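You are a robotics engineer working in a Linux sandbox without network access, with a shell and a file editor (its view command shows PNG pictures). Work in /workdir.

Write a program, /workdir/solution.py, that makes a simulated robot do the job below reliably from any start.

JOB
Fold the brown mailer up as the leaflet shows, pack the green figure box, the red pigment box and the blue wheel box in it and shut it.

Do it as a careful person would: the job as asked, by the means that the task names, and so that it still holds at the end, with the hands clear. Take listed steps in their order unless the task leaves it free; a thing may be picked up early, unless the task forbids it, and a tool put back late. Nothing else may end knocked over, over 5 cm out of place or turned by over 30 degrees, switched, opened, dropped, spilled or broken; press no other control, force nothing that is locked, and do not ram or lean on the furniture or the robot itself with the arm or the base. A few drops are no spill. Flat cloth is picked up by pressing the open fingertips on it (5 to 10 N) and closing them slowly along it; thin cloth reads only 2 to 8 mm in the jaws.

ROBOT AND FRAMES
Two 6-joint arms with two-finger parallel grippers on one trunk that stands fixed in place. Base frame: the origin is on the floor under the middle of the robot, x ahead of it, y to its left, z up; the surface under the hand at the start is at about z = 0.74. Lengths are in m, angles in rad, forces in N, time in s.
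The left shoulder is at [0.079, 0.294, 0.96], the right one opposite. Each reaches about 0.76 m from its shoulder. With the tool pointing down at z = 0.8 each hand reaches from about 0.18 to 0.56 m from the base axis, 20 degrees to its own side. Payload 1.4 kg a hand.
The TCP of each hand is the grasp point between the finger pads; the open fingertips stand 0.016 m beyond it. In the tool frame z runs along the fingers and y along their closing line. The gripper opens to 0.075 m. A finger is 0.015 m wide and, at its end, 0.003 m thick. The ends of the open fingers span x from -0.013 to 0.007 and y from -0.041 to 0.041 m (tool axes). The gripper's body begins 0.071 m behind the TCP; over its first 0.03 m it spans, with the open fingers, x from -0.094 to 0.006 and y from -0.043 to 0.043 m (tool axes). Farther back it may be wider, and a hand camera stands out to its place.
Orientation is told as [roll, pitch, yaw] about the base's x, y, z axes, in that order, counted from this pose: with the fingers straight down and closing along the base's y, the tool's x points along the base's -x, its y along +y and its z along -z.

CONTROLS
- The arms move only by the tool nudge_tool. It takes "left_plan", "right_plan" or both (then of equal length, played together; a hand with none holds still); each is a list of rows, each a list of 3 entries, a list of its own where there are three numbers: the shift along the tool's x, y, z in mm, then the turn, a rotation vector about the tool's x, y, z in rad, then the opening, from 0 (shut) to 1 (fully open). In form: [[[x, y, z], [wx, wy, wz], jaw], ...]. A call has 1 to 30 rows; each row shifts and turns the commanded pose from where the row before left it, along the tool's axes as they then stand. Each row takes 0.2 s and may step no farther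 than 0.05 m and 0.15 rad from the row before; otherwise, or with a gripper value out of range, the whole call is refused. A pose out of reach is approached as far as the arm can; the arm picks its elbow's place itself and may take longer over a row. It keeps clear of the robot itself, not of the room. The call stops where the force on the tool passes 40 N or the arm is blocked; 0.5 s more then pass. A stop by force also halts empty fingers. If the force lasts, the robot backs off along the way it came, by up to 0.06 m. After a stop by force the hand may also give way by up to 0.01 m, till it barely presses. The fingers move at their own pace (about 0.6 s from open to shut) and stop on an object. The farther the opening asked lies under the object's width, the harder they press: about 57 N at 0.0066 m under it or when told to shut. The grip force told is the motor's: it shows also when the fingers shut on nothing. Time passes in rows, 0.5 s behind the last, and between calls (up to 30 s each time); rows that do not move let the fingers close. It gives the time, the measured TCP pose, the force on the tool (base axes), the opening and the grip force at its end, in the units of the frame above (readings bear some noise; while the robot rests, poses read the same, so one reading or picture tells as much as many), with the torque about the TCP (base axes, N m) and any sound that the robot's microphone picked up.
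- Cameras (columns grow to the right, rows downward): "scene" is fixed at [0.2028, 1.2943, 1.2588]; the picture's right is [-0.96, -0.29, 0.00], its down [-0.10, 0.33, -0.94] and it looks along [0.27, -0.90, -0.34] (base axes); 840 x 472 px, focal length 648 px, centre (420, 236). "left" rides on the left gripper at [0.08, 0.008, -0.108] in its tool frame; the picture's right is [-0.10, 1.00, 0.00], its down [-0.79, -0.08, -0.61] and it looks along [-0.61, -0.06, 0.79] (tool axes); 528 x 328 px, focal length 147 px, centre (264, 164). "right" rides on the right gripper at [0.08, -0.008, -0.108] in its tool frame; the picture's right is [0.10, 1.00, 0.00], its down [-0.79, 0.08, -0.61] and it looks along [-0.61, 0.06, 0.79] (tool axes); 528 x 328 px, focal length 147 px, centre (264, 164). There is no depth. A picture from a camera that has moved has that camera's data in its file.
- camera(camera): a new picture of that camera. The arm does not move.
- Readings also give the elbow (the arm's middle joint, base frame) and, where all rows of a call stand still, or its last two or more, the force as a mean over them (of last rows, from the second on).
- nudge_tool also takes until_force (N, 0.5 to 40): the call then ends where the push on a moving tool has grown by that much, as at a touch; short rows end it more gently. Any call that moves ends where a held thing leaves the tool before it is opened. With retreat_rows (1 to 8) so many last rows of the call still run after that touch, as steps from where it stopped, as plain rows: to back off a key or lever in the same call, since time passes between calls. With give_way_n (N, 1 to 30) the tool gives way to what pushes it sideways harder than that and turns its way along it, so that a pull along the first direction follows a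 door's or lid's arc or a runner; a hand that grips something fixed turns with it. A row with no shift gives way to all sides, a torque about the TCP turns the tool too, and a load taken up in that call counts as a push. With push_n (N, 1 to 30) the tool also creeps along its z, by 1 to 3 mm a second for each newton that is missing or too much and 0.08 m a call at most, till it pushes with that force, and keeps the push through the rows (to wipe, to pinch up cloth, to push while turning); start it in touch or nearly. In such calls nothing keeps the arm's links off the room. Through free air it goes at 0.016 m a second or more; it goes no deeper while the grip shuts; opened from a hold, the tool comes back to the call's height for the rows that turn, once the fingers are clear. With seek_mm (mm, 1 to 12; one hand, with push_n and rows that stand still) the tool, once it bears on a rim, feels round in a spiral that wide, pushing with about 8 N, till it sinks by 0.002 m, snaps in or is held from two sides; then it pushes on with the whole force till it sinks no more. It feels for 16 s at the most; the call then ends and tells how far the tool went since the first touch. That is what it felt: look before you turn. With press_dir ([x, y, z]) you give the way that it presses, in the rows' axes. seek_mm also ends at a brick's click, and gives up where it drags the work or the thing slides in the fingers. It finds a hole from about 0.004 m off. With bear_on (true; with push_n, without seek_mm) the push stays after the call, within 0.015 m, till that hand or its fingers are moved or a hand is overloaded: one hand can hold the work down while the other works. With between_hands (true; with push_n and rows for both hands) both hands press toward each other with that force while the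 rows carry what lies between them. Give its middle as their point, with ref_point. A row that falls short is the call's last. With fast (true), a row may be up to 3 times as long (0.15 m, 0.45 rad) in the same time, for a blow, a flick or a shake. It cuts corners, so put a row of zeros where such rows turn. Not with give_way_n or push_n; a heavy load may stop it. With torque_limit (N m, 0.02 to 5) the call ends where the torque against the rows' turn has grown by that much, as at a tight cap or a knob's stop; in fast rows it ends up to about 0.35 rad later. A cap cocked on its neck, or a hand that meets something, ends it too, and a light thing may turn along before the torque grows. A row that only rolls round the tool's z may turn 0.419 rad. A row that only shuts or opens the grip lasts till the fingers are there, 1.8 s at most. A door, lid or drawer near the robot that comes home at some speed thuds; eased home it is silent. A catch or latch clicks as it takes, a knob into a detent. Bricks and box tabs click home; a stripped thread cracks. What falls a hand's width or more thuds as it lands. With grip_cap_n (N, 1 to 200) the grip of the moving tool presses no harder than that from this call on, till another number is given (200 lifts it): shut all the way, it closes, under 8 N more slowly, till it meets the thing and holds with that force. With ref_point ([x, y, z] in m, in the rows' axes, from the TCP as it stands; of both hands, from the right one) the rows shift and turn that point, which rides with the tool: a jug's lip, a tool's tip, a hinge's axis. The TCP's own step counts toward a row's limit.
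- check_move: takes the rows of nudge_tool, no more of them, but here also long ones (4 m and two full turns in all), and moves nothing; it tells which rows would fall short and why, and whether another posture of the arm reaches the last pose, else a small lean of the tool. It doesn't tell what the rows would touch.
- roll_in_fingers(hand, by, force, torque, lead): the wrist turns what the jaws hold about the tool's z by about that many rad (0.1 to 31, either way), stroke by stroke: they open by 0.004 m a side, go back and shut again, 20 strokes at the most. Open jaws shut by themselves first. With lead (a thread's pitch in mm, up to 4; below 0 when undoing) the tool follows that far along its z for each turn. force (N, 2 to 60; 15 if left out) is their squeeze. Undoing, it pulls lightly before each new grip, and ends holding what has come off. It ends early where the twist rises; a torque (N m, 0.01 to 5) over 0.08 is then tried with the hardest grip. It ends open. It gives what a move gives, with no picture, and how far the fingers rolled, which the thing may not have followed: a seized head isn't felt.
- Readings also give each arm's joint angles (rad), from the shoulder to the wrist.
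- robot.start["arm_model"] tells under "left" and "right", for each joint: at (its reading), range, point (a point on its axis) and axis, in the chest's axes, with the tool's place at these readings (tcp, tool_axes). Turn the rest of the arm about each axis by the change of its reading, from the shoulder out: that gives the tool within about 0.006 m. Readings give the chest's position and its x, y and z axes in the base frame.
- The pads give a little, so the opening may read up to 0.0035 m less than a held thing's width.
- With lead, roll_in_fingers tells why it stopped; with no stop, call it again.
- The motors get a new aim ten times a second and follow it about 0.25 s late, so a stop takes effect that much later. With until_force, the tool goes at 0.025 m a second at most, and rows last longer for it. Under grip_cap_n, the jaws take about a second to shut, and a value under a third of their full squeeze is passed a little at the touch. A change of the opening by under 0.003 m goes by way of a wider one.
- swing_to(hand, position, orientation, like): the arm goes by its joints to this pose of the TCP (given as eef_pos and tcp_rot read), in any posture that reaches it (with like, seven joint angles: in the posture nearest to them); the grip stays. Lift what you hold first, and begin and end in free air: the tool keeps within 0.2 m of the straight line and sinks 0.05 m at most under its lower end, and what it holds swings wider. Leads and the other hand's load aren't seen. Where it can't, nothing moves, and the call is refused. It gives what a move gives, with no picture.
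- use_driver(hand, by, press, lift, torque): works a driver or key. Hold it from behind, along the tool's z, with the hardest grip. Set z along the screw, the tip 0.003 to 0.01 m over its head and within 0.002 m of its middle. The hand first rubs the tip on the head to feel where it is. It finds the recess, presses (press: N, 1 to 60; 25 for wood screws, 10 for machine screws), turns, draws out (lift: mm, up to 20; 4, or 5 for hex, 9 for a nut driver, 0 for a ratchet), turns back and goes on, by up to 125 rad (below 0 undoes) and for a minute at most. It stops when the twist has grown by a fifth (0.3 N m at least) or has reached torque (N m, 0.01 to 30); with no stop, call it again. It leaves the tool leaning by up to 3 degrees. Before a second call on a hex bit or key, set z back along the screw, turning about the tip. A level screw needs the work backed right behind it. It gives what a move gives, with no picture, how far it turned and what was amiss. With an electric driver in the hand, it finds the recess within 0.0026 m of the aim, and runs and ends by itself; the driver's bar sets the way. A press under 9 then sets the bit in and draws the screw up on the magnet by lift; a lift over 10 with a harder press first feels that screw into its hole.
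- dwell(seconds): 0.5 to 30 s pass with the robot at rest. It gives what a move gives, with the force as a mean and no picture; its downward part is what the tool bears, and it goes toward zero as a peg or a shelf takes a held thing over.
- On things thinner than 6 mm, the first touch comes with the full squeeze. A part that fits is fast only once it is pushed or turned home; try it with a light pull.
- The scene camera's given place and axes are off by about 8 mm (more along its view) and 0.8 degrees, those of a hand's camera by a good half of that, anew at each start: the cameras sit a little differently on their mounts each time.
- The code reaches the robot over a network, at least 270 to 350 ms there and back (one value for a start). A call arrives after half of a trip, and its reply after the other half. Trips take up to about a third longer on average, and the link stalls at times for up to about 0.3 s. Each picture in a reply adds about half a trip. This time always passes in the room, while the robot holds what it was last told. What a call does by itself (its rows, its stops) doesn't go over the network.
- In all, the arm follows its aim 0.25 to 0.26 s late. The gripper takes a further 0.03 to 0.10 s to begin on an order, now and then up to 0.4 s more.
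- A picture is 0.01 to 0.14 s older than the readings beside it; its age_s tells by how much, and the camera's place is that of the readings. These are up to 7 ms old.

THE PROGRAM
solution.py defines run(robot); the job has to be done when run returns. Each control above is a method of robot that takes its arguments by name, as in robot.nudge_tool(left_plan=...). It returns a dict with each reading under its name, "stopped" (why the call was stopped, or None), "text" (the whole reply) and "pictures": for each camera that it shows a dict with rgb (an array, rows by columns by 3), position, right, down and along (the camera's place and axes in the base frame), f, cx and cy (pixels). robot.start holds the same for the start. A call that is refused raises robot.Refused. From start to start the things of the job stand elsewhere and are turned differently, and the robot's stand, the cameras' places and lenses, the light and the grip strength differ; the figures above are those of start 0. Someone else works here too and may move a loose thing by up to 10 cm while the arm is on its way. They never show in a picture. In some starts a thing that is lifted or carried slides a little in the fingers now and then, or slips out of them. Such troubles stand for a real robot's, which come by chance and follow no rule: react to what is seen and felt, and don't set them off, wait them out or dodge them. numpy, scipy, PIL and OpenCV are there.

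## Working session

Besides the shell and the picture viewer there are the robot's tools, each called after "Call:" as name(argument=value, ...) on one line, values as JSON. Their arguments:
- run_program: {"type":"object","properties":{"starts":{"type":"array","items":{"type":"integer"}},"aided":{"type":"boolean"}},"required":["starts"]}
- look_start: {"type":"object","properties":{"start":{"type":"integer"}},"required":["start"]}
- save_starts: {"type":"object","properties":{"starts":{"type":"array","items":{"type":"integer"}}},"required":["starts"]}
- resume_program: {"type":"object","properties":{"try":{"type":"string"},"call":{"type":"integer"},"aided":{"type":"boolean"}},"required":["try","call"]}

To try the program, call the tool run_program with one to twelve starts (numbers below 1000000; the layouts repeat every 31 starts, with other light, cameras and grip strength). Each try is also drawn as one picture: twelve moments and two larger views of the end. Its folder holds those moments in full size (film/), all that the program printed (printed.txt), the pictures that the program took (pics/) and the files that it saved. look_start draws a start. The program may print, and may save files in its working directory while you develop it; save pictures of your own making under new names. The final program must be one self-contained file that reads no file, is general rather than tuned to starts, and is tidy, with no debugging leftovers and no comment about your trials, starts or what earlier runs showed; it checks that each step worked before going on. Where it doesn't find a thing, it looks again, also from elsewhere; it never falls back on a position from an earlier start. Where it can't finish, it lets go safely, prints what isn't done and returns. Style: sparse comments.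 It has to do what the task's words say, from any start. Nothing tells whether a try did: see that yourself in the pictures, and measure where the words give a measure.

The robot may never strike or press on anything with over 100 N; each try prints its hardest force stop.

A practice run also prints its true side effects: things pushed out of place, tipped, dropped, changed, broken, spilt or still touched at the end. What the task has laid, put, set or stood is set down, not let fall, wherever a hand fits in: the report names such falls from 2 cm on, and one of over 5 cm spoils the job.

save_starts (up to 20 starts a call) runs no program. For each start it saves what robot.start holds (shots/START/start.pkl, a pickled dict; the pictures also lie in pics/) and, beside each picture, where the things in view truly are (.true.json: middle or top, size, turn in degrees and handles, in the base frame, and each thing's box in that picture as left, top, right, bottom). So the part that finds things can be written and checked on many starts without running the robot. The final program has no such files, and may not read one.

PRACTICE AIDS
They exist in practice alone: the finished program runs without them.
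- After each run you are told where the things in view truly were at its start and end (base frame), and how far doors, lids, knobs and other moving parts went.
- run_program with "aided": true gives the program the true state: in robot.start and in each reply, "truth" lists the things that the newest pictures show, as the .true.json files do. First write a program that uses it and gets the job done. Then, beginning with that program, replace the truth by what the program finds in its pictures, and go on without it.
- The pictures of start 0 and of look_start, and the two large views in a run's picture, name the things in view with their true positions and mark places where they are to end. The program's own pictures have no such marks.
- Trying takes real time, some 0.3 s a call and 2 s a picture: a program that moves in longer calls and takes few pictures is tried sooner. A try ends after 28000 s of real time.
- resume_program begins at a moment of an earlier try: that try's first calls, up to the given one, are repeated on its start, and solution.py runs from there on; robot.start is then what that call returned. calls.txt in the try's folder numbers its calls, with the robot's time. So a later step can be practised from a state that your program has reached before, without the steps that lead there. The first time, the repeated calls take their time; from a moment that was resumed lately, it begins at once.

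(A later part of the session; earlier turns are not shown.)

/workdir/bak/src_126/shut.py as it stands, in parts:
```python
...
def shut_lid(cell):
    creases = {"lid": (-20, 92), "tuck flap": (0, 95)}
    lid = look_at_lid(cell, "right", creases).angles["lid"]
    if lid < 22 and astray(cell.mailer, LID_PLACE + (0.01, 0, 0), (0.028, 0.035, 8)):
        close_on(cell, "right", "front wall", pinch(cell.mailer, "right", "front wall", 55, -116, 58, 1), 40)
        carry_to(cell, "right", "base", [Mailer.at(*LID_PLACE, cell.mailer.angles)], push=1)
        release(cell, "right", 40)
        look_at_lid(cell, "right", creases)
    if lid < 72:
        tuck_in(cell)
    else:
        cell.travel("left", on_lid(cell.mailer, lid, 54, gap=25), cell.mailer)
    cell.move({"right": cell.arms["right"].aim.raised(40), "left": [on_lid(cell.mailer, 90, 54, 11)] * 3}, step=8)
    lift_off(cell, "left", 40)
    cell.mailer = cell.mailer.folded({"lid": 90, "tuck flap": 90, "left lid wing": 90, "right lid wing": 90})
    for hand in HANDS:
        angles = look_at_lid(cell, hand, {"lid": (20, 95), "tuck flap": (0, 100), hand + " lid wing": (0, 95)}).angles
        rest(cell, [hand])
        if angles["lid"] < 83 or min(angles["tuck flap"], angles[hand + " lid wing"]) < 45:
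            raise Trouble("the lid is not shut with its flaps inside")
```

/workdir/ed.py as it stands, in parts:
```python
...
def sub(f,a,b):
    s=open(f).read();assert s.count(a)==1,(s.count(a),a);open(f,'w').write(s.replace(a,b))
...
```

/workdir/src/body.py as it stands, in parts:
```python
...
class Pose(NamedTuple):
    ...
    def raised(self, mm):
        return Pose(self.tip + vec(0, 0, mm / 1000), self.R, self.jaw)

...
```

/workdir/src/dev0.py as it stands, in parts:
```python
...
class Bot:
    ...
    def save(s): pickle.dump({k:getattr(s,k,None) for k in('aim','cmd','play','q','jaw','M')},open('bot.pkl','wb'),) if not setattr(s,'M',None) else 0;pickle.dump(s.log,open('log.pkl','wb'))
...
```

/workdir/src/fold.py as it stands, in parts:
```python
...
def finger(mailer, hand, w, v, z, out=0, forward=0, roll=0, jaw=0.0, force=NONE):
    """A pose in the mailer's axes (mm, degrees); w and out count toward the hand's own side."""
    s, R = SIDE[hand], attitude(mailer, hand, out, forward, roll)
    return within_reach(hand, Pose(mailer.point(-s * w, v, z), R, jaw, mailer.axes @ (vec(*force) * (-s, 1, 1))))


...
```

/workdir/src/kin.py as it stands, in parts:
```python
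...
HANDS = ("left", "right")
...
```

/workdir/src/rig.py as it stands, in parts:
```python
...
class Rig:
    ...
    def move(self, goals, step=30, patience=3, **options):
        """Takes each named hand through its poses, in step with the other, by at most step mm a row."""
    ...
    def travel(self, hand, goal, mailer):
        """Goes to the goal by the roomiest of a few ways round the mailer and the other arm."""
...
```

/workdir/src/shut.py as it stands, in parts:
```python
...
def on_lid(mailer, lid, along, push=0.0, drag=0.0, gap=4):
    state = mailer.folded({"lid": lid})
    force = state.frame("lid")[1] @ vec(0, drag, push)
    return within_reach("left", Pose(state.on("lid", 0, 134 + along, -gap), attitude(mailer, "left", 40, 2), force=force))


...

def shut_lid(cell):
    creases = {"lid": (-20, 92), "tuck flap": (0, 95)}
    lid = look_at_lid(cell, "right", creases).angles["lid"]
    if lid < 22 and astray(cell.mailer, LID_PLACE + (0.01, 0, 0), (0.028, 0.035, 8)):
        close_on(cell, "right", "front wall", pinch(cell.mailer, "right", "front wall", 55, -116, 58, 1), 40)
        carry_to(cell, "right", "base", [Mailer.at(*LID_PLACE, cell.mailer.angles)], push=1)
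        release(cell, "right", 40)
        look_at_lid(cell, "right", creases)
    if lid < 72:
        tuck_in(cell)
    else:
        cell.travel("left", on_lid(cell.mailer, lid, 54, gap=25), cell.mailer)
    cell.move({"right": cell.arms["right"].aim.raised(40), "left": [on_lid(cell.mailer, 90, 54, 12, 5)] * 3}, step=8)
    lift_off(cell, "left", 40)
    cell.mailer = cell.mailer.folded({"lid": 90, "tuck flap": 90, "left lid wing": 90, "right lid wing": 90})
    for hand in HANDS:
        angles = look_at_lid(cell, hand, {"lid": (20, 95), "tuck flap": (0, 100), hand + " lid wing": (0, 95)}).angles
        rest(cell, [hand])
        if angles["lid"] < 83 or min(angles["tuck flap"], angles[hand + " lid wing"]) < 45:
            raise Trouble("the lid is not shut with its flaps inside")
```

```bash
cd /workdir && cat src/dev.py; ls runs | tail -30; ls runs/128*
```

```text
import pickle, sys, time, traceback, base64
def fm(a,n=0): return ','.join(f'{x:.{n}f}' for x in a)
def short(n): return ''.join(w[0] for w in n.split())
class Spy:
    def __init__(s,robot):
        s.robot=robot;s.start=robot.start;s.Refused=robot.Refused;s.n=RESUME[0] if RESUME else 0;s.T={};s.at=dict.fromkeys(PANELS,-9);s.out=open('log.txt','w');s.marks={};s.views=[];s.calls=[];s.note(s.start);s.dry='hq' in robot.__dict__;s.cell=None;s.last={};s.quiet=0
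    def note(s,r):
        s.seen=[]
        for t in r.get('truth') or []: n=t['name'].replace('brown mailer ','');s.T[n]=t;s.at[n]=s.n;s.seen.append(n)
        s.t=r.get('t',getattr(s,'t',0))
    def say(s,*a): print(*a,file=s.out,flush=True)
    def truth(s):
        if s.dry: b=s.robot.d.body('brown mailer');R=b.xmat.reshape(3,3).copy();return Mailer(b.xpos-R[:,2]*.0014,R,{n:t['now'] for n,t in s.T.items() if 'now' in t})
        m=s.T.get('brown mailer');return m and Mailer.at(*m['centre'][:2],m['yaw'],{n:t['now'] for n,t in s.T.items() if 'now' in t})
    def changes(s):
        m=s.T.get('brown mailer');o=[]
        if not m: return ''
        now={short(n):vec(t['now']) for n,t in s.T.items() if 'now' in t};now['M']=vec(*vec(*m['centre'][:2])*1000,m['yaw'],m['tilt'])
        now.update({n[:3].upper():vec(*vec(*t['centre'])*1000,t['yaw'],t.get('tilt',0)) for n,t in s.T.items() if n in BOXES})
            if np.abs(v-s.last.get(k,0)).max()>1.9: s.last[k]=v;o.append(k+':'+fm(v))
        return ' '.join(o)
    def __getattr__(s,k):
        def call(**kw):
            r=getattr(s.robot,k)(**kw);s.n+=1;s.note(r)
            if k!='camera':
                s.calls.append((s.n,{k:v for k,v in r.items() if k!='pictures'},{h:tuple(a.aim) for h,a in s.cell.arms.items()}))
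                for l in r['text'].split('\n'):
                    if not l.startswith(('t:','left_','right_','chest','left joints','right joints','stops so far')) and 'as was asked' not in l: s.say(' TXT',l[:200])
            return r
        return call
def say(*a): spy.say(*a)
def mark(name):
    c=spy.cell;M=c.mailer
    st=dict(cell={k:v for k,v in c.__dict__.items() if k not in('robot','arms','mailer','picked_at')},M=M and (M.origin,M.axes,M.angles),arms={h:{**a.__dict__,'aim':tuple(a.aim)} for h,a in c.arms.items()},T=spy.T)
    spy.marks[name]=(spy.n,pickle.dumps(st));say('==',name,spy.n,f't{spy.t}')
    if spy.dry: pickle.dump((spy.robot.state(),spy.marks[name]),open(name+'.mark','wb'))
def digest(tag):
    T=spy.truth() or spy.cell.mailer
    if T: now={short(n):a for n,a in T.angles.items()};say('##',tag,fm(T.place*[1e3,1e3,1]),*[f'{k}:{a:.0f}' for k,a in now.items() if abs(a-spy.seen_angles.get(k,0))>3]);spy.seen_angles=now
def chain(c,first=0,last=99,tries=4):
    globals()['ATTEMPTS']=tries
    for i,(_,s) in list(enumerate(STEPS))[first:last]:
        ok=attempt(c,_,s);digest(i)
        if not ok: return say('## FAILED')
        mark(str(i+1))
import builtins
def print(*a,**k):
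    if not k and sys.exc_info()[1]: report(sys.exc_info()[1])
    else: builtins.print(*a,**k)
def report(e):
    say('TROUBLE',spy.n,str(e)[:90],*[f.name for f in traceback.extract_tb(e.__traceback__) if f.name not in('move','wrapped')][2:]);digest('t')
def marked(name):
    f=globals()[name]
    def wrapped(c,*a,**k):
        tag=name+''.join(x[0] for x in a if isinstance(x,str))
        while tag in spy.marks: tag+='+'
        mark(tag);return f(c,*a,**k)
    globals()[name]=wrapped
for _n in 'hold_back fold_ear raise_side hook_front roll_side take_stock hold_tuck bend_tuck'.split(): marked(_n)
Spy.seen_angles={}
def where():
    f=sys._getframe(2)
    while f.f_code.co_name in('travel','rest','move'): f=f.f_back
    return f.f_code.co_name[:12]
_move=Rig.move
def move(c,goals,*a,**k):
    tr=sys._getframe(1).f_code.co_name=='travel'
    if SPLIT and not tr and where() in SPLIT and any(isinstance(g,list) for g in goals.values()):
        G={h:g if isinstance(g,list) else [g] for h,g in goals.items()}
        for i in range(max(map(len,G.values()))): move(c,{h:g[min(i,len(g)-1)] for h,g in G.items()},*a,**k)
        return
    try: _move(c,goals,*a,**k)
    finally:
        ch=spy.changes();M=c.mailer
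        if M and (ch or not tr and not spy.quiet):
            say(where(),*[f"{h[0].upper()}{fm((a.pose.tip-M.origin)@M.axes*1000)} e{fm((a.pose.tip-a.aim.tip)@M.axes*1000)} F{fm(a.felt@M.axes)}"+(f" g{a.gap*1000:.2g}" if a.gap>.0003 else '') for h,a in c.arms.items() if h in goals],ch)
Rig.move=move
_picture=Cell.picture
def picture(c,name):
    if spy.dry: spy.camera(camera=name);return None
    v=_picture(c,name);M=c.mailer
    spy.views.append(dict(locked=set(c.locked),n=spy.n,fn=where(),T=dict(spy.T),seen=spy.seen,errors=c.errors,cov=c.covariance.copy(),M=M and (M.origin,M.axes,M.angles),v={**{k:x for k,x in v.__dict__.items() if k not in('log','hidden')}},arms={h:tuple(a.pose) for h,a in c.arms.items()}));return v
Cell.picture=picture
def dry_patches():
    G=globals()
    def fit(c,*a,**k): c.mailer=spy.truth();c.support=1;return 1
    Cell.fit=fit;Cell.scan=lambda *a,**k:None;G['find_blank']=lambda v:spy.truth();G['find_box']=lambda v,n,floor=0:vec(*spy.T[n]['centre'][:2],spy.T[n]['yaw'])
def check(c):
    T=spy.truth()
    if T and not spy.dry: say(' est-true',fm((c.mailer.place-T.place)*[1e3,1e3,1],1),*[f'{short(n)}{c.mailer.angles.get(n,0)-a:+.0f}' for n,a in T.angles.items() if abs(c.mailer.angles.get(n,0)-a)>5 and spy.at[n]>spy.n-3],f's{c.support:.2f}')
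_observe=Cell.observe;CHEAT=0
def observe(c,cams,*a,**k):
    _observe(c,cams,*a,**k);check(c)
    if not spy.dry: spy.views[-1]['obs']=(len(cams),a,{n:[m.__dict__ for m in x] if n=='options' else x for n,x in k.items()},where())
    if CHEAT and spy.truth(): c.mailer=c.mailer.folded({n:x for n,x in spy.truth().angles.items() if abs(x-c.mailer.angles.get(n,0))>8 and spy.at[n]>spy.n-len(cams)})
    return c.mailer
Cell.observe=observe
job=globals().get('run')
def run(robot):
    global spy
    spy=Spy(robot);c=spy.cell=Cell(spy)
    if spy.dry: dry_patches()
    st=getattr(robot,'botstate',None) if spy.dry else RESUME and base64.b64decode(RESUME[1])
    if st:
        st=pickle.loads(st);c.mailer=st['M'] and Mailer(*st['M']);spy.T={**st['T'],**spy.T};c.__dict__.update(st['cell'])
        for h,a in st['arms'].items(): c.arms[h].__dict__.update({**a,'aim':Pose(*a['aim'])})
        for h,a in st.get('aims',{}).items(): c.arms[h].row_to(Pose(*a))
    elif spy.dry: c.mailer=spy.truth()
    say('start',spy.changes())
    try: main(c)
    except (Trouble,robot.Refused) as e: say('TROUBLE',str(e)[:150],[f.name+':'+str(f.lineno) for f in traceback.extract_tb(e.__traceback__)][1:-2])
    except Exception: say(repr(sys.exc_info()[1]),[f.name+':'+str(f.lineno) for f in traceback.extract_tb(sys.exc_info()[2])][1:])
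    mark('end');pickle.dump(spy.marks,open('marks.pkl','wb'))
    if not spy.dry: pickle.dump(spy.views,open('views.pkl','wb'));pickle.dump(spy.calls,open('calls.pkl','wb'))
120_start122
120_start123
120_start124
120_start125
120_start126
120_start127
120_start128
120_start129
120_start130
120_start131
121_start123
121_start124
121_start125
121_start129
122_start125
123_start125
124_start125
125_start125
126_start125
127_start132
127_start133
127_start134
127_start135
127_start136
127_start137
127_start138
127_start139
127_start140
127_start141
128_start137
calls.pkl
calls.txt
film
film.png
log.txt
marks.pkl
pics
printed.txt
solution.py
views.pkl
```

```bash
cd /workdir && ./lg 45 128 | cut -c1-220; cat runs/128_start137/printed.txt | tail -30
```

```text
# runs/128_start137
== 8 389 t913.1
 est-true -4.2,3.6,-0.8 l-7 s0.71
 est-true -2.5,7.2,-0.5 s0.68
close_on R68,128,155 e0,-0,-5 F1,1,-0 g2.2 rlw:4 M:416,-19,-111,0 GRE:404,-28,752,68,0 RED:401,-32,768,68,0 BLU:401,-30,784,-112,0
carry_to R21,95,174 e2,0,-7 F-0,-2,1 g2.2 l:1 M:420,-3,-91,0 GRE:412,-16,751,89,0 RED:411,-21,767,89,0 BLU:410,-19,783,-91,0
carry_to R70,72,174 e2,0,-7 F1,-0,3 g2.2 
 est-true -0.6,4.0,0.8 l-8 s0.70
fold_wing L-60,-9,189 e1,1,1 F-0,1,-0 llw:88
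 est-true -2.5,3.4,-0.6 l-8 rlw-6 s0.67
== hold_tuckl 407 t960.9
 est-true -2.9,3.0,-0.4 l-8 s0.69
close_on L-64,86,229 e2,-0,-1 F-2,1,0 g1.9 
hold_tuck L-65,87,229 e1,1,-1 F-1,2,6 g1.9 
release R115,80,200 e0,-2,-3 F0,0,-0 g34 
 est-true -2.2,4.2,-0.6 l-7 s0.66
fold_wing R61,-11,186 e0,-2,-3 F-1,2,-1 l:-1 rlw:87
 est-true -1.4,3.8,-0.8 l-7 s0.70
== bend_tuckl 424 t1013.3
carry_to L-65,36,214 e1,4,3 F1,-0,7 g2.2 l:5 tf:63 M:417,-4,-91,0 GRE:408,-16,751,88,0 RED:407,-21,767,88,0 BLU:407,-19,783,-92,0
release L-119,23,216 e1,1,0 F-1,1,-0 g34 tf:50
 est-true -0.8,5.2,-0.9 l-8 rlw+6 s0.71
## 8 417,-4,-91 l:4 tf:50 llw:88 rlw:87
== 9 430 t1033.7
 est-true -1.0,3.5,-1.3 l-7 rlw+6 s0.71
turn_tuck_un R0,-37,183 e0,3,2 F-1,1,1 l:33 tf:67
turn_tuck_un R0,-43,171 e0,-2,-0 F0,1,2 l:36 tf:72
turn_tuck_un R1,-40,162 e1,-2,-1 F1,-1,2 tf:81
turn_tuck_un R1,-36,152 e1,-2,-3 F1,-2,2 tf:92
turn_tuck_un R-2,-29,150 e-2,-0,2 F1,-1,2 tf:97 M:420,-2,-92,0 GRE:411,-14,751,87,0 RED:410,-19,767,87,0 BLU:409,-18,783,-93,0
 est-true -1.2,3.8,-1.2 l-6 tf+6 s0.64
tuck_in L-0,51,122 e-0,8,-1 F-0,2,1 
tuck_in L0,41,118 e0,5,-3 F-0,3,2 R2,-44,130 e2,-7,-9 F1,-2,2 l:46
tuck_in L1,39,118 e1,9,1 F0,6,4 R2,-45,125 e2,-1,-1 F1,-2,2 
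tuck_in L2,33,115 e2,7,2 F0,4,4 R0,-50,113 e0,-1,1 F2,-1,2 l:54
tuck_in L3,23,111 e3,3,4 F0,4,3 R0,-55,96 e0,-2,-2 F2,-3,1 l:63
tuck_in L4,14,106 e4,-4,4 F-0,2,3 R-1,-58,81 e-1,-2,-3 F1,-3,2 l:71
 est-true -2.6,2.0,-1.1 l-6 tf+8 s0.56
tuck_in L-2,-5,77 e-2,-17,-12 F-1,0,5 R0,-71,100 e0,-1,-2 F1,-1,-1 l:97 tf:82 rlw:89 M:412,-1,-91,0 GRE:404,-13,751,88,0 RED:402,-18,767,88,0 BLU:402,-15,783,-92,0
shut_lid L-2,-5,76 e-2,-15,-4 F-3,4,14 R1,-71,141 e1,-1,-1 F-1,-1,-0 
lift_off L2,9,118 e2,-1,-1 F-0,0,-1 
 est-true 0.6,6.1,0.4 l-6 llw-15 s0.69
 est-true 0.5,2.8,0.4 llw-15 rlw-14 s0.68
## 9 412,-1,-91 l:97 tf:82
== 10 461 t1109.7
== end 461 t1109.7
```

View /workdir/runs/128_start137/film.png

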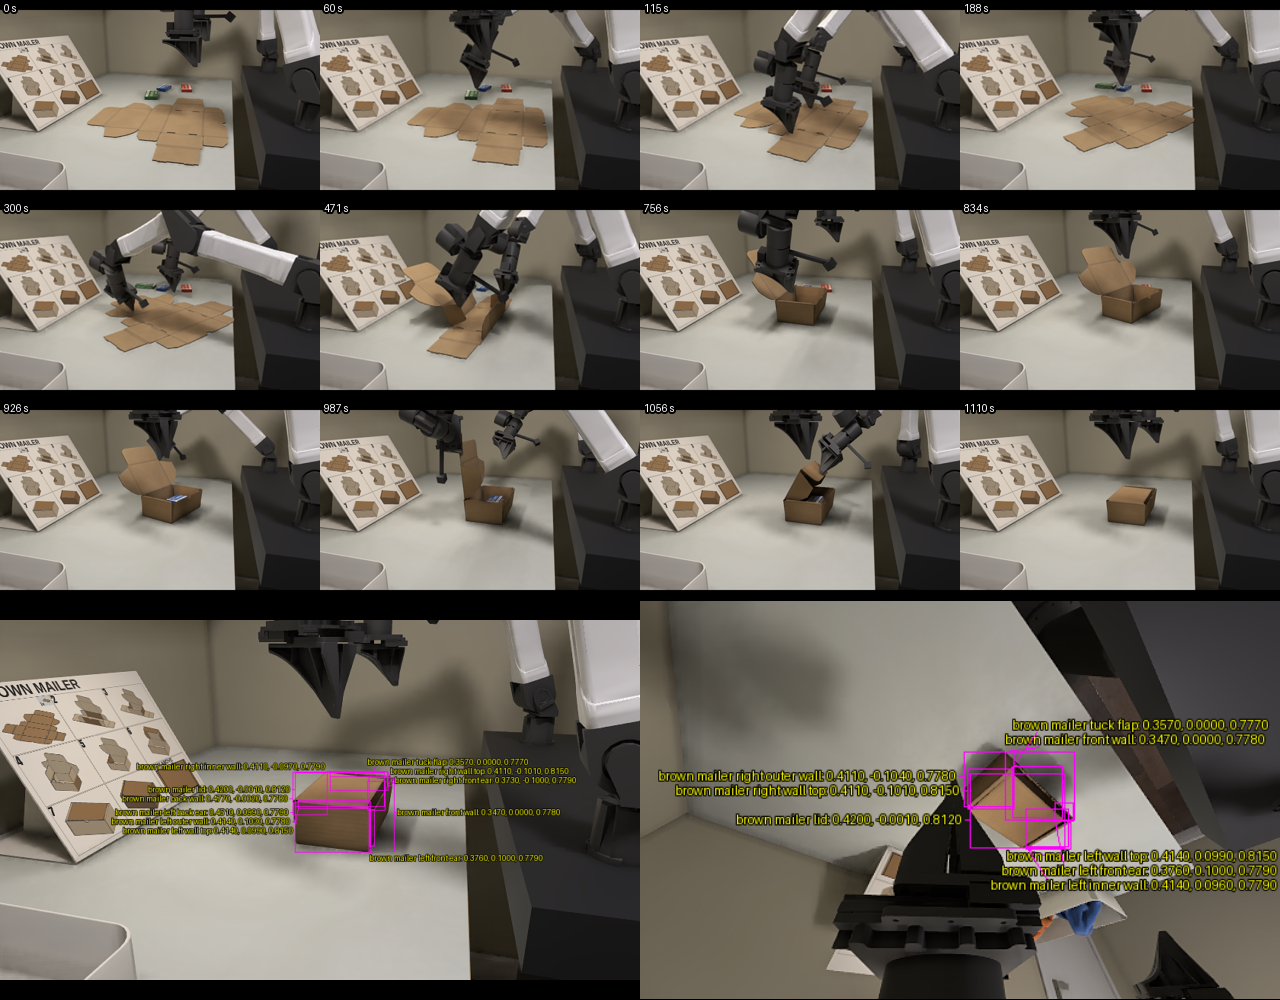

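```bash
cd /workdir && ls runs/128_start137/film runs/120_start122/film; ls runs/128_start137/pics | tail -8; python - <<'E'
from PIL import Image
import glob
ims=[]
for r in ['128_start137','120_start122']:
    for cam in ['scene','left','right']:
        f=sorted(glob.glob(f'runs/{r}/pics/*{cam}.png'))[-1]
        im=Image.open(f).convert('RGB')
        im=im.crop((340,150,560,330)) if cam=='scene' else im.crop((150,20,400,225))
        ims.append(im.resize((440,360),Image.LANCZOS))
W=Image.new('RGB',(1320,720))
for i,im in enumerate(ims): W.paste(im,((i%3)*440,(i//3)*360))
W.save('v/a.png')
E
```

```text
runs/120_start122/film:
00_0s.png
01_114s.png
02_221s.png
03_475s.png
04_606s.png
05_736s.png
06_794s.png
07_930s.png
08_996s.png
09_1059s.png
10_1110s.png
11_1150s.png

runs/128_start137/film:
00_0s.png
01_60s.png
02_115s.png
03_188s.png
04_300s.png
05_471s.png
06_756s.png
07_834s.png
08_926s.png
09_987s.png
10_1056s.png
11_1110s.png
504_left.json
504_left.png
505_scene.json
505_scene.png
508_right.json
508_right.png
509_scene.json
509_scene.png
```

View /workdir/v/a.png

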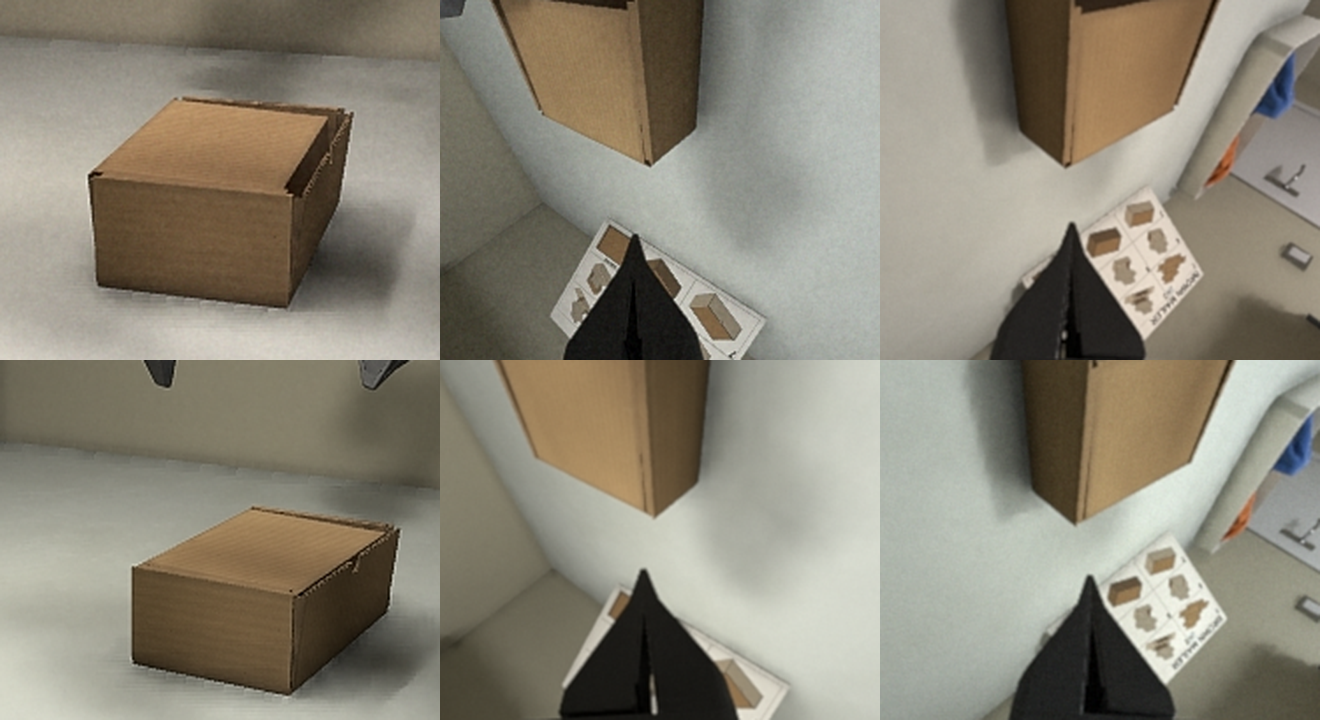

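```bash
cd /workdir && cat ed.py && python - <<'E'
from ed import *
sub('src/shut.py','[on_lid(cell.mailer, 90, 54, 12, 5)] * 3','[on_lid(cell.mailer, 90, 54, 11)] * 3')
sub('src/shut.py','def shut_lid(cell):','''def square_walls(cell):
    """Two fingertips press the front and the back wall toward each other, which brings the lid's edge up to the front wall."""
    def outside(hand, gap, push=0.0):
        way, forward = {"left": (1, 2), "right": (-1, 42)}[hand]
        return finger(cell.mailer, hand, 0, way * (67 + gap), 60, 36, forward, force=(0, -way * push, 0))

    for hand in HANDS:
        cell.travel(hand, outside(hand, 26), cell.mailer)
    stages = ((6, 0), (0, 3), (0, 6), (0, 6), (0, 6), (6, 0), (24, 0))
    cell.move({hand: [outside(hand, *stage) for stage in stages] + [outside(hand, 24).raised(50)] for hand in HANDS}, step=8)


def shut_lid(cell):''')
sub('src/shut.py','''"left lid wing": 90, "right lid wing": 90})
''','''"left lid wing": 90, "right lid wing": 90})
    square_walls(cell)
''')
E
./x 'chain(c,7,10)' -r 127_start137:7 -s square_walls
```

```text
import re
def sub(f,a,b):
    s=open(f).read();assert s.count(a)==1,(s.count(a),a);open(f,'w').write(s.replace(a,b))
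def fn(f,name,text):
    """replace (or append) a top-level function"""
    s=open(f).read();m=re.search(rf'^def {name}\(.*?(?=^\S|\Z)',s[0:],re.S|re.M) if f'def {name}(' in s else None
    if m:
        i=m.start();j=re.search(r'\n\n\n(?=\S)|\Z',s[i:]).start()+i;s=s[:i]+text.strip('\n')+(s[j:] or '\n') if text else s[:i]+s[j+3:]
    else: s=s.rstrip('\n')+'\n\n\n'+text.strip('\n')+'\n'
    open(f,'w').write(s)
def put(f,text):
    for t in re.split(r'\n\n\n(?=def )',text.strip('\n')): fn(f,re.match(r'def (\w+)',t)[1],t)
resume 127_start137 323
```

Call:
resume_program(try="127_start137", call=323, aided=true)

```text
start 137: the program ran to its end; ended at 1316 s after 231 calls; force stops 0; side effects: none; picture: runs/129_start137/film.png
truly, at the start (base frame, m): brown mailer middle [0.357, 0.067, 0.741], turned -85.0 degrees; green figure box middle [0.551, -0.179, 0.748], turned 102.0 degrees; brown mailer inside top [0.361, 0.068, 0.743], turned -85.0 degrees; red pigment box middle [0.419, -0.333, 0.748], turned -78.0 degrees; blue wheel box middle [0.527, -0.309, 0.748], turned 80.0 degrees; brown mailer front wall middle [0.259, 0.059, 0.741], turned to 0.0 degrees (shut 90.0, open 0.0); brown mailer left outer wall middle [0.345, 0.207, 0.741], turned to 0.0 degrees (shut 90.0, open 0.0); brown mailer left front ear middle [0.25, 0.187, 0.741], turned to -0.0 degrees (shut 90.0, open 0.0); brown mailer back wall middle [0.454, 0.075, 0.741], turned to -0.0 degrees (shut 90.0, open 0.0); brown mailer right front ear middle [0.27, -0.068, 0.741], turned to -0.0 degrees (shut 90.0, open 0.0); brown mailer right outer wall middle [0.368, -0.072, 0.741], turned to 0.0 degrees (shut 90.0, open 0.0); brown mailer left wall top middle [0.342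, 0.247, 0.741], turned to 0.0 degrees (shut 90.0, open 0.0); brown mailer left back ear middle [0.443, 0.202, 0.741], turned to 0.0 degrees (shut 90.0, open 0.0); brown mailer right inner wall middle [0.374, -0.151, 0.741], turned to 0.0 degrees (shut 90.0, open 0.0); brown mailer right back ear middle [0.463, -0.052, 0.741], turned to 0.0 degrees (shut 90.0, open 0.0); brown mailer right wall top middle [0.371, -0.112, 0.741], turned to 0.0 degrees (shut 90.0, open 0.0)
truly, at the end (base frame, m): brown mailer right wall top middle [0.41, -0.1, 0.815], turned to 84.1 degrees (shut 90.0, open 0.0); brown mailer right front ear middle [0.373, -0.1, 0.779], turned to 89.6 degrees (shut 90.0, open 0.0); brown mailer right outer wall middle [0.41, -0.104, 0.778], turned to 89.6 degrees (shut 90.0, open 0.0); brown mailer right inner wall middle [0.41, -0.096, 0.779], turned to 95.4 degrees (shut 90.0, open 0.0); brown mailer left wall top middle [0.41, 0.1, 0.815], turned to 83.9 degrees (shut 90.0, open 0.0); brown mailer lid middle [0.416, 0.0, 0.812], turned to 95.2 degrees (shut 90.0, open 0.0); brown mailer left front ear middle [0.372, 0.1, 0.779], turned to 89.6 degrees (shut 90.0, open 0.0); brown mailer left outer wall middle [0.41, 0.104, 0.778], turned to 89.6 degrees (shut 90.0, open 0.0); brown mailer left inner wall middle [0.41, 0.096, 0.779], turned to 95.5 degrees (shut 90.0, open 0.0); brown mailer front wall middle [0.345, 0.0, 0.778], turned to 83.8 degrees (shut 90.0, open 0.0); brown mailer tuck flap middle [0.354, 0.0, 0.777], turned to 84.0 degrees (shut 90.0, open 0.0)
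truly, parts that move: brown mailer front wall turns from 90 (shut) to 0 (open) degrees: 0 at the start, 0 to 84.1 on the way, 83.8 at the end; brown mailer left outer wall turns from 90 (shut) to 0 (open) degrees: 0 at the start, 0 to 90.1 on the way, 89.6 at the end; brown mailer left front ear turns from 90 (shut) to 0 (open) degrees: -0 at the start, -0 to 89.7 on the way, 89.6 at the end; brown mailer back wall turns from 90 (shut) to 0 (open) degrees: -0 at the start, -0 to 87 on the way, 87 at the end; brown mailer right front ear turns from 90 (shut) to 0 (open) degrees: -0 at the start, -0 to 89.6 on the way, 89.6 at the end; brown mailer right outer wall turns from 90 (shut) to 0 (open) degrees: 0 at the start, 0 to 89.6 on the way, 89.6 at the end; brown mailer left wall top turns from 90 (shut) to 0 (open) degrees: 0 at the start, 0 to 85.3 on the way, 83.9 at the end; brown mailer left back ear turns from 90 (shut) to 0 (open) degrees: 0 at the start, 0 to 89.7 on the way, 89.5 at the end
```

```bash
cd /workdir && ./lg 22 129 | cut -c1-220
```

```text
# runs/129_start137
release R25,-135,145 e0,-2,-1 F1,-0,0 
== take_stock++ 524 t1245.7
 est-true -3.0,5.1,0.1 s0.73
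 est-true -1.9,6.7,0.5 s0.71
 est-true -3.2,2.7,-0.0 rlw-15 s0.71
 est-true -3.3,2.6,-0.1 rlw-16 s0.71
shut_lid L-6,4,75 e-6,-6,-5 F-3,-1,13 R190,1,214 e0,0,-1 F1,1,-1 
lift_off L0,8,118 e0,-2,-1 F0,-1,-1 
 TXT right hand out of reach, approached as far as the arm can: row 19 (row 19: the arm would meet the robot's body; short by 0.013 m and 0.017 rad)
 TXT right hand out of reach, approached as far as the arm can: row 1 (row 1: the arm would meet the robot's body; short by 0.031 m and 0.017 rad)
 TXT right hand out of reach, approached as far as the arm can: row 1 (row 1: the arm would meet the robot's body; short by 0.034 m and 0.017 rad)
 TXT right hand out of reach, approached as far as the arm can: row 1 (row 1: the arm would meet the robot's body; short by 0.032 m and 0.017 rad)
square_walls L-1,93,59 e0,0,0 F-0,1,-0 R-2,-93,111 e0,0,0 F1,0,1 
square_walls L-1,93,59 e0,0,0 F-0,1,-0 R-2,-93,111 e0,0,0 F1,0,1 
square_walls L-1,93,59 e0,0,0 F-0,1,-0 R-2,-93,111 e0,0,0 F1,0,1 
TROUBLE 548 an arm fell short square_walls travel
## t 410,0,-90
release L-37,90,108 e-1,-1,1 F0,1,-1 
release R26,-133,144 e1,-0,-3 F-1,1,-1 
## 9 410,0,-90
## FAILED
== end 554 t1316.2
```

```bash
cd /workdir && cat src/body.py && sed -n 1,90p src/kin.py && cat lib.py | head -20
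```

```text
TIP, PALM_EDGE, CAMERA_MOUNT = vec(0, 0, 0.016), vec(0.006, 0, -0.082), vec(0.06, 0, -0.136)
NONE = np.zeros(3)
TRUNK_FRONT, RIGHT_BOUND = 0.145, -0.41


class Pose(NamedTuple):
    """Fingertip position, tool axes, opening, and the force and moment that the hand is to exert."""
    tip: np.ndarray
    R: np.ndarray
    jaw: float = 0.0
    force: np.ndarray = NONE
    moment: np.ndarray = NONE

    @classmethod
    def of(cls, hand, q, jaw):
        p, R, _, _ = forward_kinematics(hand, q)
        return cls(p + R @ TIP, R, jaw)

    def joints(self, hand):
        return inverse_kinematics(hand, self.tip - self.R @ TIP, self.R)[0]

    def margin(self, hand):
        return inverse_kinematics(hand, self.tip - self.R @ TIP, self.R)[1]

    def but(self, **changes):
        return self._replace(**changes)

    def raised(self, mm):
        return Pose(self.tip + vec(0, 0, mm / 1000), self.R, self.jaw)

    def backed(self, mm):
        return Pose(self.tip - self.R[:, 2] * mm / 1000, self.R, self.jaw)

    def pressing(self, push, at=NONE):
        """Bears down with the point at (tool axes, from the tip)."""
        return self.but(force=vec(0, 0, -push), moment=np.cross(self.R @ at, (0, 0, -push)))

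    def by_finger(self, side):
        """Puts the tip of the finger that lies toward this side where the point between the tips was."""
        return self.but(tip=self.tip - self.R[:, 1] * np.sign(self.R[:, 1] @ side) * 0.0375 * self.jaw)

    def toward(self, other, share):
        blend = Pose(*(a + (b - a) * share for a, b in zip(self, other)))
        return blend.but(R=self.R @ turn(turn_between(self.R, other.R) * share))


def loft(*sections):
    """Points on the skin of a body given in mm by sections (z, x from, x to, y from, y to) in tool axes."""
    rings = []
    for a, b in zip(sections, sections[1:]):
        for z, x0, x1, y0, y1 in np.linspace(a, b, abs(b[0] - a[0]) // 10 + 2):
            xs, ys = (np.linspace(lo, hi, int((hi - lo) / 16) + 2) for lo, hi in ((x0, x1), (y0, y1)))
            rings += [(x, y, z) for x in xs for y in ys if x in (x0, x1) or y in (y0, y1)]
    return np.array(rings) / 1000


FINGER = [loft((0, -5, 6, 0, 2), (-25, -27, 6, 0, 7.5), (-54, -56, 6, 0, 19)),
          loft((-54, -56, 6, 0, 19), (-66, -92, 6, 0, 23), (-75, -92, 6, 0, 23))]
PALM = loft((-75, -94, 6, -43, 43), (-100, -94, 6, -43, 43))
CAMERA = [loft((-135, -15, 80, -10, 10), (-148, -15, 80, -10, 10)),
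          loft((-114, 82, 92, -19, 19), (-133, 68, 106, -19, 19), (-155, 82, 100, -19, 19))]


def arm_parts(hand, pose):
    """The arm as convex parts: points and the radius round them. The camera's two parts come last."""
    _, _, joints, axes = forward_kinematics(hand, pose.joints(hand))
    fingers = [(part + (0, 0.0375 * pose.jaw, 0)) * (1, s, 1) for part in FINGER for s in (1, -1)]
    links = [(joints[4], joints[4] + pose.R[:, 2] * 0.06, 0.031), (joints[3], joints[4], 0.036),
             (joints[4], joints[4] + SIDE[hand] * axes[4] * 0.065, 0.036), (joints[2], joints[3], 0.042)]
    return ([(np.linspace(a, b, 7), radius) for a, b, radius in links]
            + [(pose.tip + part @ pose.R.T, 0.0) for part in fingers + [PALM] + CAMERA])


def arm_points(hand, pose):
    parts = arm_parts(hand, pose)
    return np.vstack([points for points, _ in parts]), np.concatenate([[radius] * len(points) for points, radius in parts])


def clearances(hand, pose, mailer, other=None):
    """Distances in mm from the arm to table, room wall, trunk, every raised panel and the other arm."""
    points, radii = arm_points(hand, pose)
    found = {"table": (points[:, 2] - radii).min() - TABLE, "room": (points[:, 1] - radii).min() - RIGHT_BOUND + 0.015,
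             "trunk": (np.maximum(points[:, 0] - TRUNK_FRONT, points[:, 2] - 0.92) - radii).min() + 0.01}
    for i, (name, p, R) in enumerate(zip(PANELS, *mailer.frames()) if mailer else ()):
        if abs(R[2, 2]) < 0.997 or p[2] > TABLE + 0.015:
            local = (points - p) @ R
            found[name] = (np.hypot(np.maximum(beyond(i, local[:, :2] * 1000), 0) / 1000, local[:, 2]) - radii).min()
    if other is not None:
        found["other arm"] = (cdist(points[::2], other[0][::2]) - radii[::2, None] - other[1][::2]).min() - 0.02
    return {name: distance * 1000 for name, distance in found.items()}
"""Folds a cardboard mailer from its flat blank, packs three boxes in it and shuts it.

The mailer is tracked as a tree of hinged panels that is fitted to the card's edges in the pictures. The same fit calibrates the
arms, so every move is planned in the mailer's own axes.
"""
import re
from contextlib import suppress
from functools import partial
from typing import NamedTuple

import cv2
import numpy as np
from scipy.linalg import block_diag
from scipy.spatial.distance import cdist
from scipy.spatial.transform import Rotation as Rot

HANDS = ("left", "right")
SIDE = {"left": 1.0, "right": -1.0}
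DOWN = np.diag([-1.0, 1.0, -1.0])
TCP_OFFSET = np.array([0.044, 0.0, 0.1663])
JOINT_RANGE = np.array([[-2.583, 3.019], [-1.536, 2.059], [0.035, 3.054],
                        [-1.536, 1.536], [0.035, 3.107], [-2.059, 2.059]])


def vec(*a):
    return np.array(a, float)


def unit(v):
    return np.asarray(v, float) / np.linalg.norm(v)


def cos_sin(degrees):
    return np.cos(np.radians(degrees)), np.sin(np.radians(degrees))


def turn(vector):
    return cv2.Rodrigues(vector)[0]


def turn_between(a, b):
    return Rot.from_matrix(a.T @ b).as_rotvec()


def rot(axis, degrees):
    c, s = cos_sin(degrees)
    if axis == "x":
        return np.array([[1, 0, 0], [0, c, -s], [0, s, c]])
    if axis == "y":
        return np.array([[c, 0, s], [0, 1, 0], [-s, 0, c]])
    return np.array([[c, -s, 0], [s, c, 0], [0, 0, 1]])


def inverse_kinematics(hand, p, R):
    """Joint angles for a TCP pose, and the smallest distance to a joint limit (below 0: out of reach)."""
    s = SIDE[hand]
    w = p - R @ TCP_OFFSET - vec(0.06, 0.3 * s, 0.96)
    yaw = np.arctan2(w[1], w[0])
    M = rot("z", -np.degrees(yaw)) @ R
    a = np.arctan2(M[0, 2], M[2, 2]) % (2 * np.pi)
    b = -np.arcsin(np.clip(M[1, 2], -1, 1))
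    c = np.arctan2(M[1, 0], M[1, 1])
    r, z = np.hypot(w[0], w[1]) - 0.02 - 0.074 * np.sin(a), w[2] - 0.074 * np.cos(a)
    upper, fore = 0.264, 0.2523
    cos_bend = (r * r + z * z - upper ** 2 - fore ** 2) / (2 * upper * fore)
    bend = np.arccos(np.clip(cos_bend, -1, 1))
    q2 = np.arctan2(r, z) - np.arctan2(fore * np.sin(bend), upper + fore * np.cos(bend))
    q3 = bend + 0.2403
    q = vec(-s * yaw, q2, q3, a - q2 - q3, np.pi / 2 - s * b, -s * c)
    margin = min((q - JOINT_RANGE[:, 0]).min(), (JOINT_RANGE[:, 1] - q).min(), (1 - cos_bend) * 2)
    return q, margin


def forward_kinematics(hand, q):
    """TCP position and rotation, with a point on each joint's axis and the axes."""
    s = SIDE[hand]
    d = np.degrees(q)
    Z = rot("z", -s * d[0])
    points = [vec(0.06, 0.3 * s, 0.96)]
    points.append(points[0] + Z[:, 0] * 0.02)
    for length, pitch in ((0.264, d[1]), (0.2523, d[1] + d[2] - np.degrees(0.2403)), (0.074, d[1:4].sum())):
        A = Z @ rot("y", pitch)
        points.append(points[-1] + A[:, 2] * length)
    R = A @ rot("x", s * (90 - d[4])) @ rot("z", -s * d[5])
    axes = [vec(0, 0, -s), Z[:, 1], Z[:, 1], Z[:, 1], -s * A[:, 0], -s * R[:, 2]]
    return points[-1] + R @ TCP_OFFSET, R, np.array(points + points[-1:]), np.array(axes)
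import sys;sys.path.insert(0,"/workdir")
for f in open('/workdir/parts').read().split(): exec(compile(open(f'/workdir/src/{f}.py').read(),f'/workdir/src/{f}.py','exec'))
import pickle,glob,time,top
from mont import mont
np.set_printoptions(suppress=True,linewidth=190,precision=1)
def draw(v,M,reach=3,sc=1):
    im=v.rgb[...,::-1].copy();im[v.hidden>0]=im[v.hidden>0]//2+np.uint8([60,0,0]);im=cv2.resize(im,None,fx=sc,fy=sc);F=M.frames()
    pa,fl,px,out,w=match_edges(v,F,reach)
    for q,k in zip(v.project(carry(F,pa,fl)),w): cv2.circle(im,tuple(np.int32(((q+.5)*sc-.5)*8)),8,(0,255,0) if k else (0,0,255),-1,16,3)
    return im
class Shot:
    def __init__(s,n): s.start=top.start(n)
    def camera(s,camera): return s.start
def truecam(c,v,M):
    c.expect(M,.01,.01);c.fit([v],(30,20,12,8,5,3,3));return c.support
def rundir(run): return glob.glob(f'/workdir/runs/{run}*')[0]
def records(run): return pickle.load(open(rundir(run)+'/views.pkl','rb'))
def revive(r):
    v=View.__new__(View);v.__dict__.update(r['v']);v.log=np.log(cv2.GaussianBlur(v.rgb.astype(np.float32),(0,0),.6)+6);v.hidden=np.zeros(v.rgb.shape[:2],np.uint8)
    for h,p in r['arms'].items(): v.hide_arm(h,Pose(*p))
```

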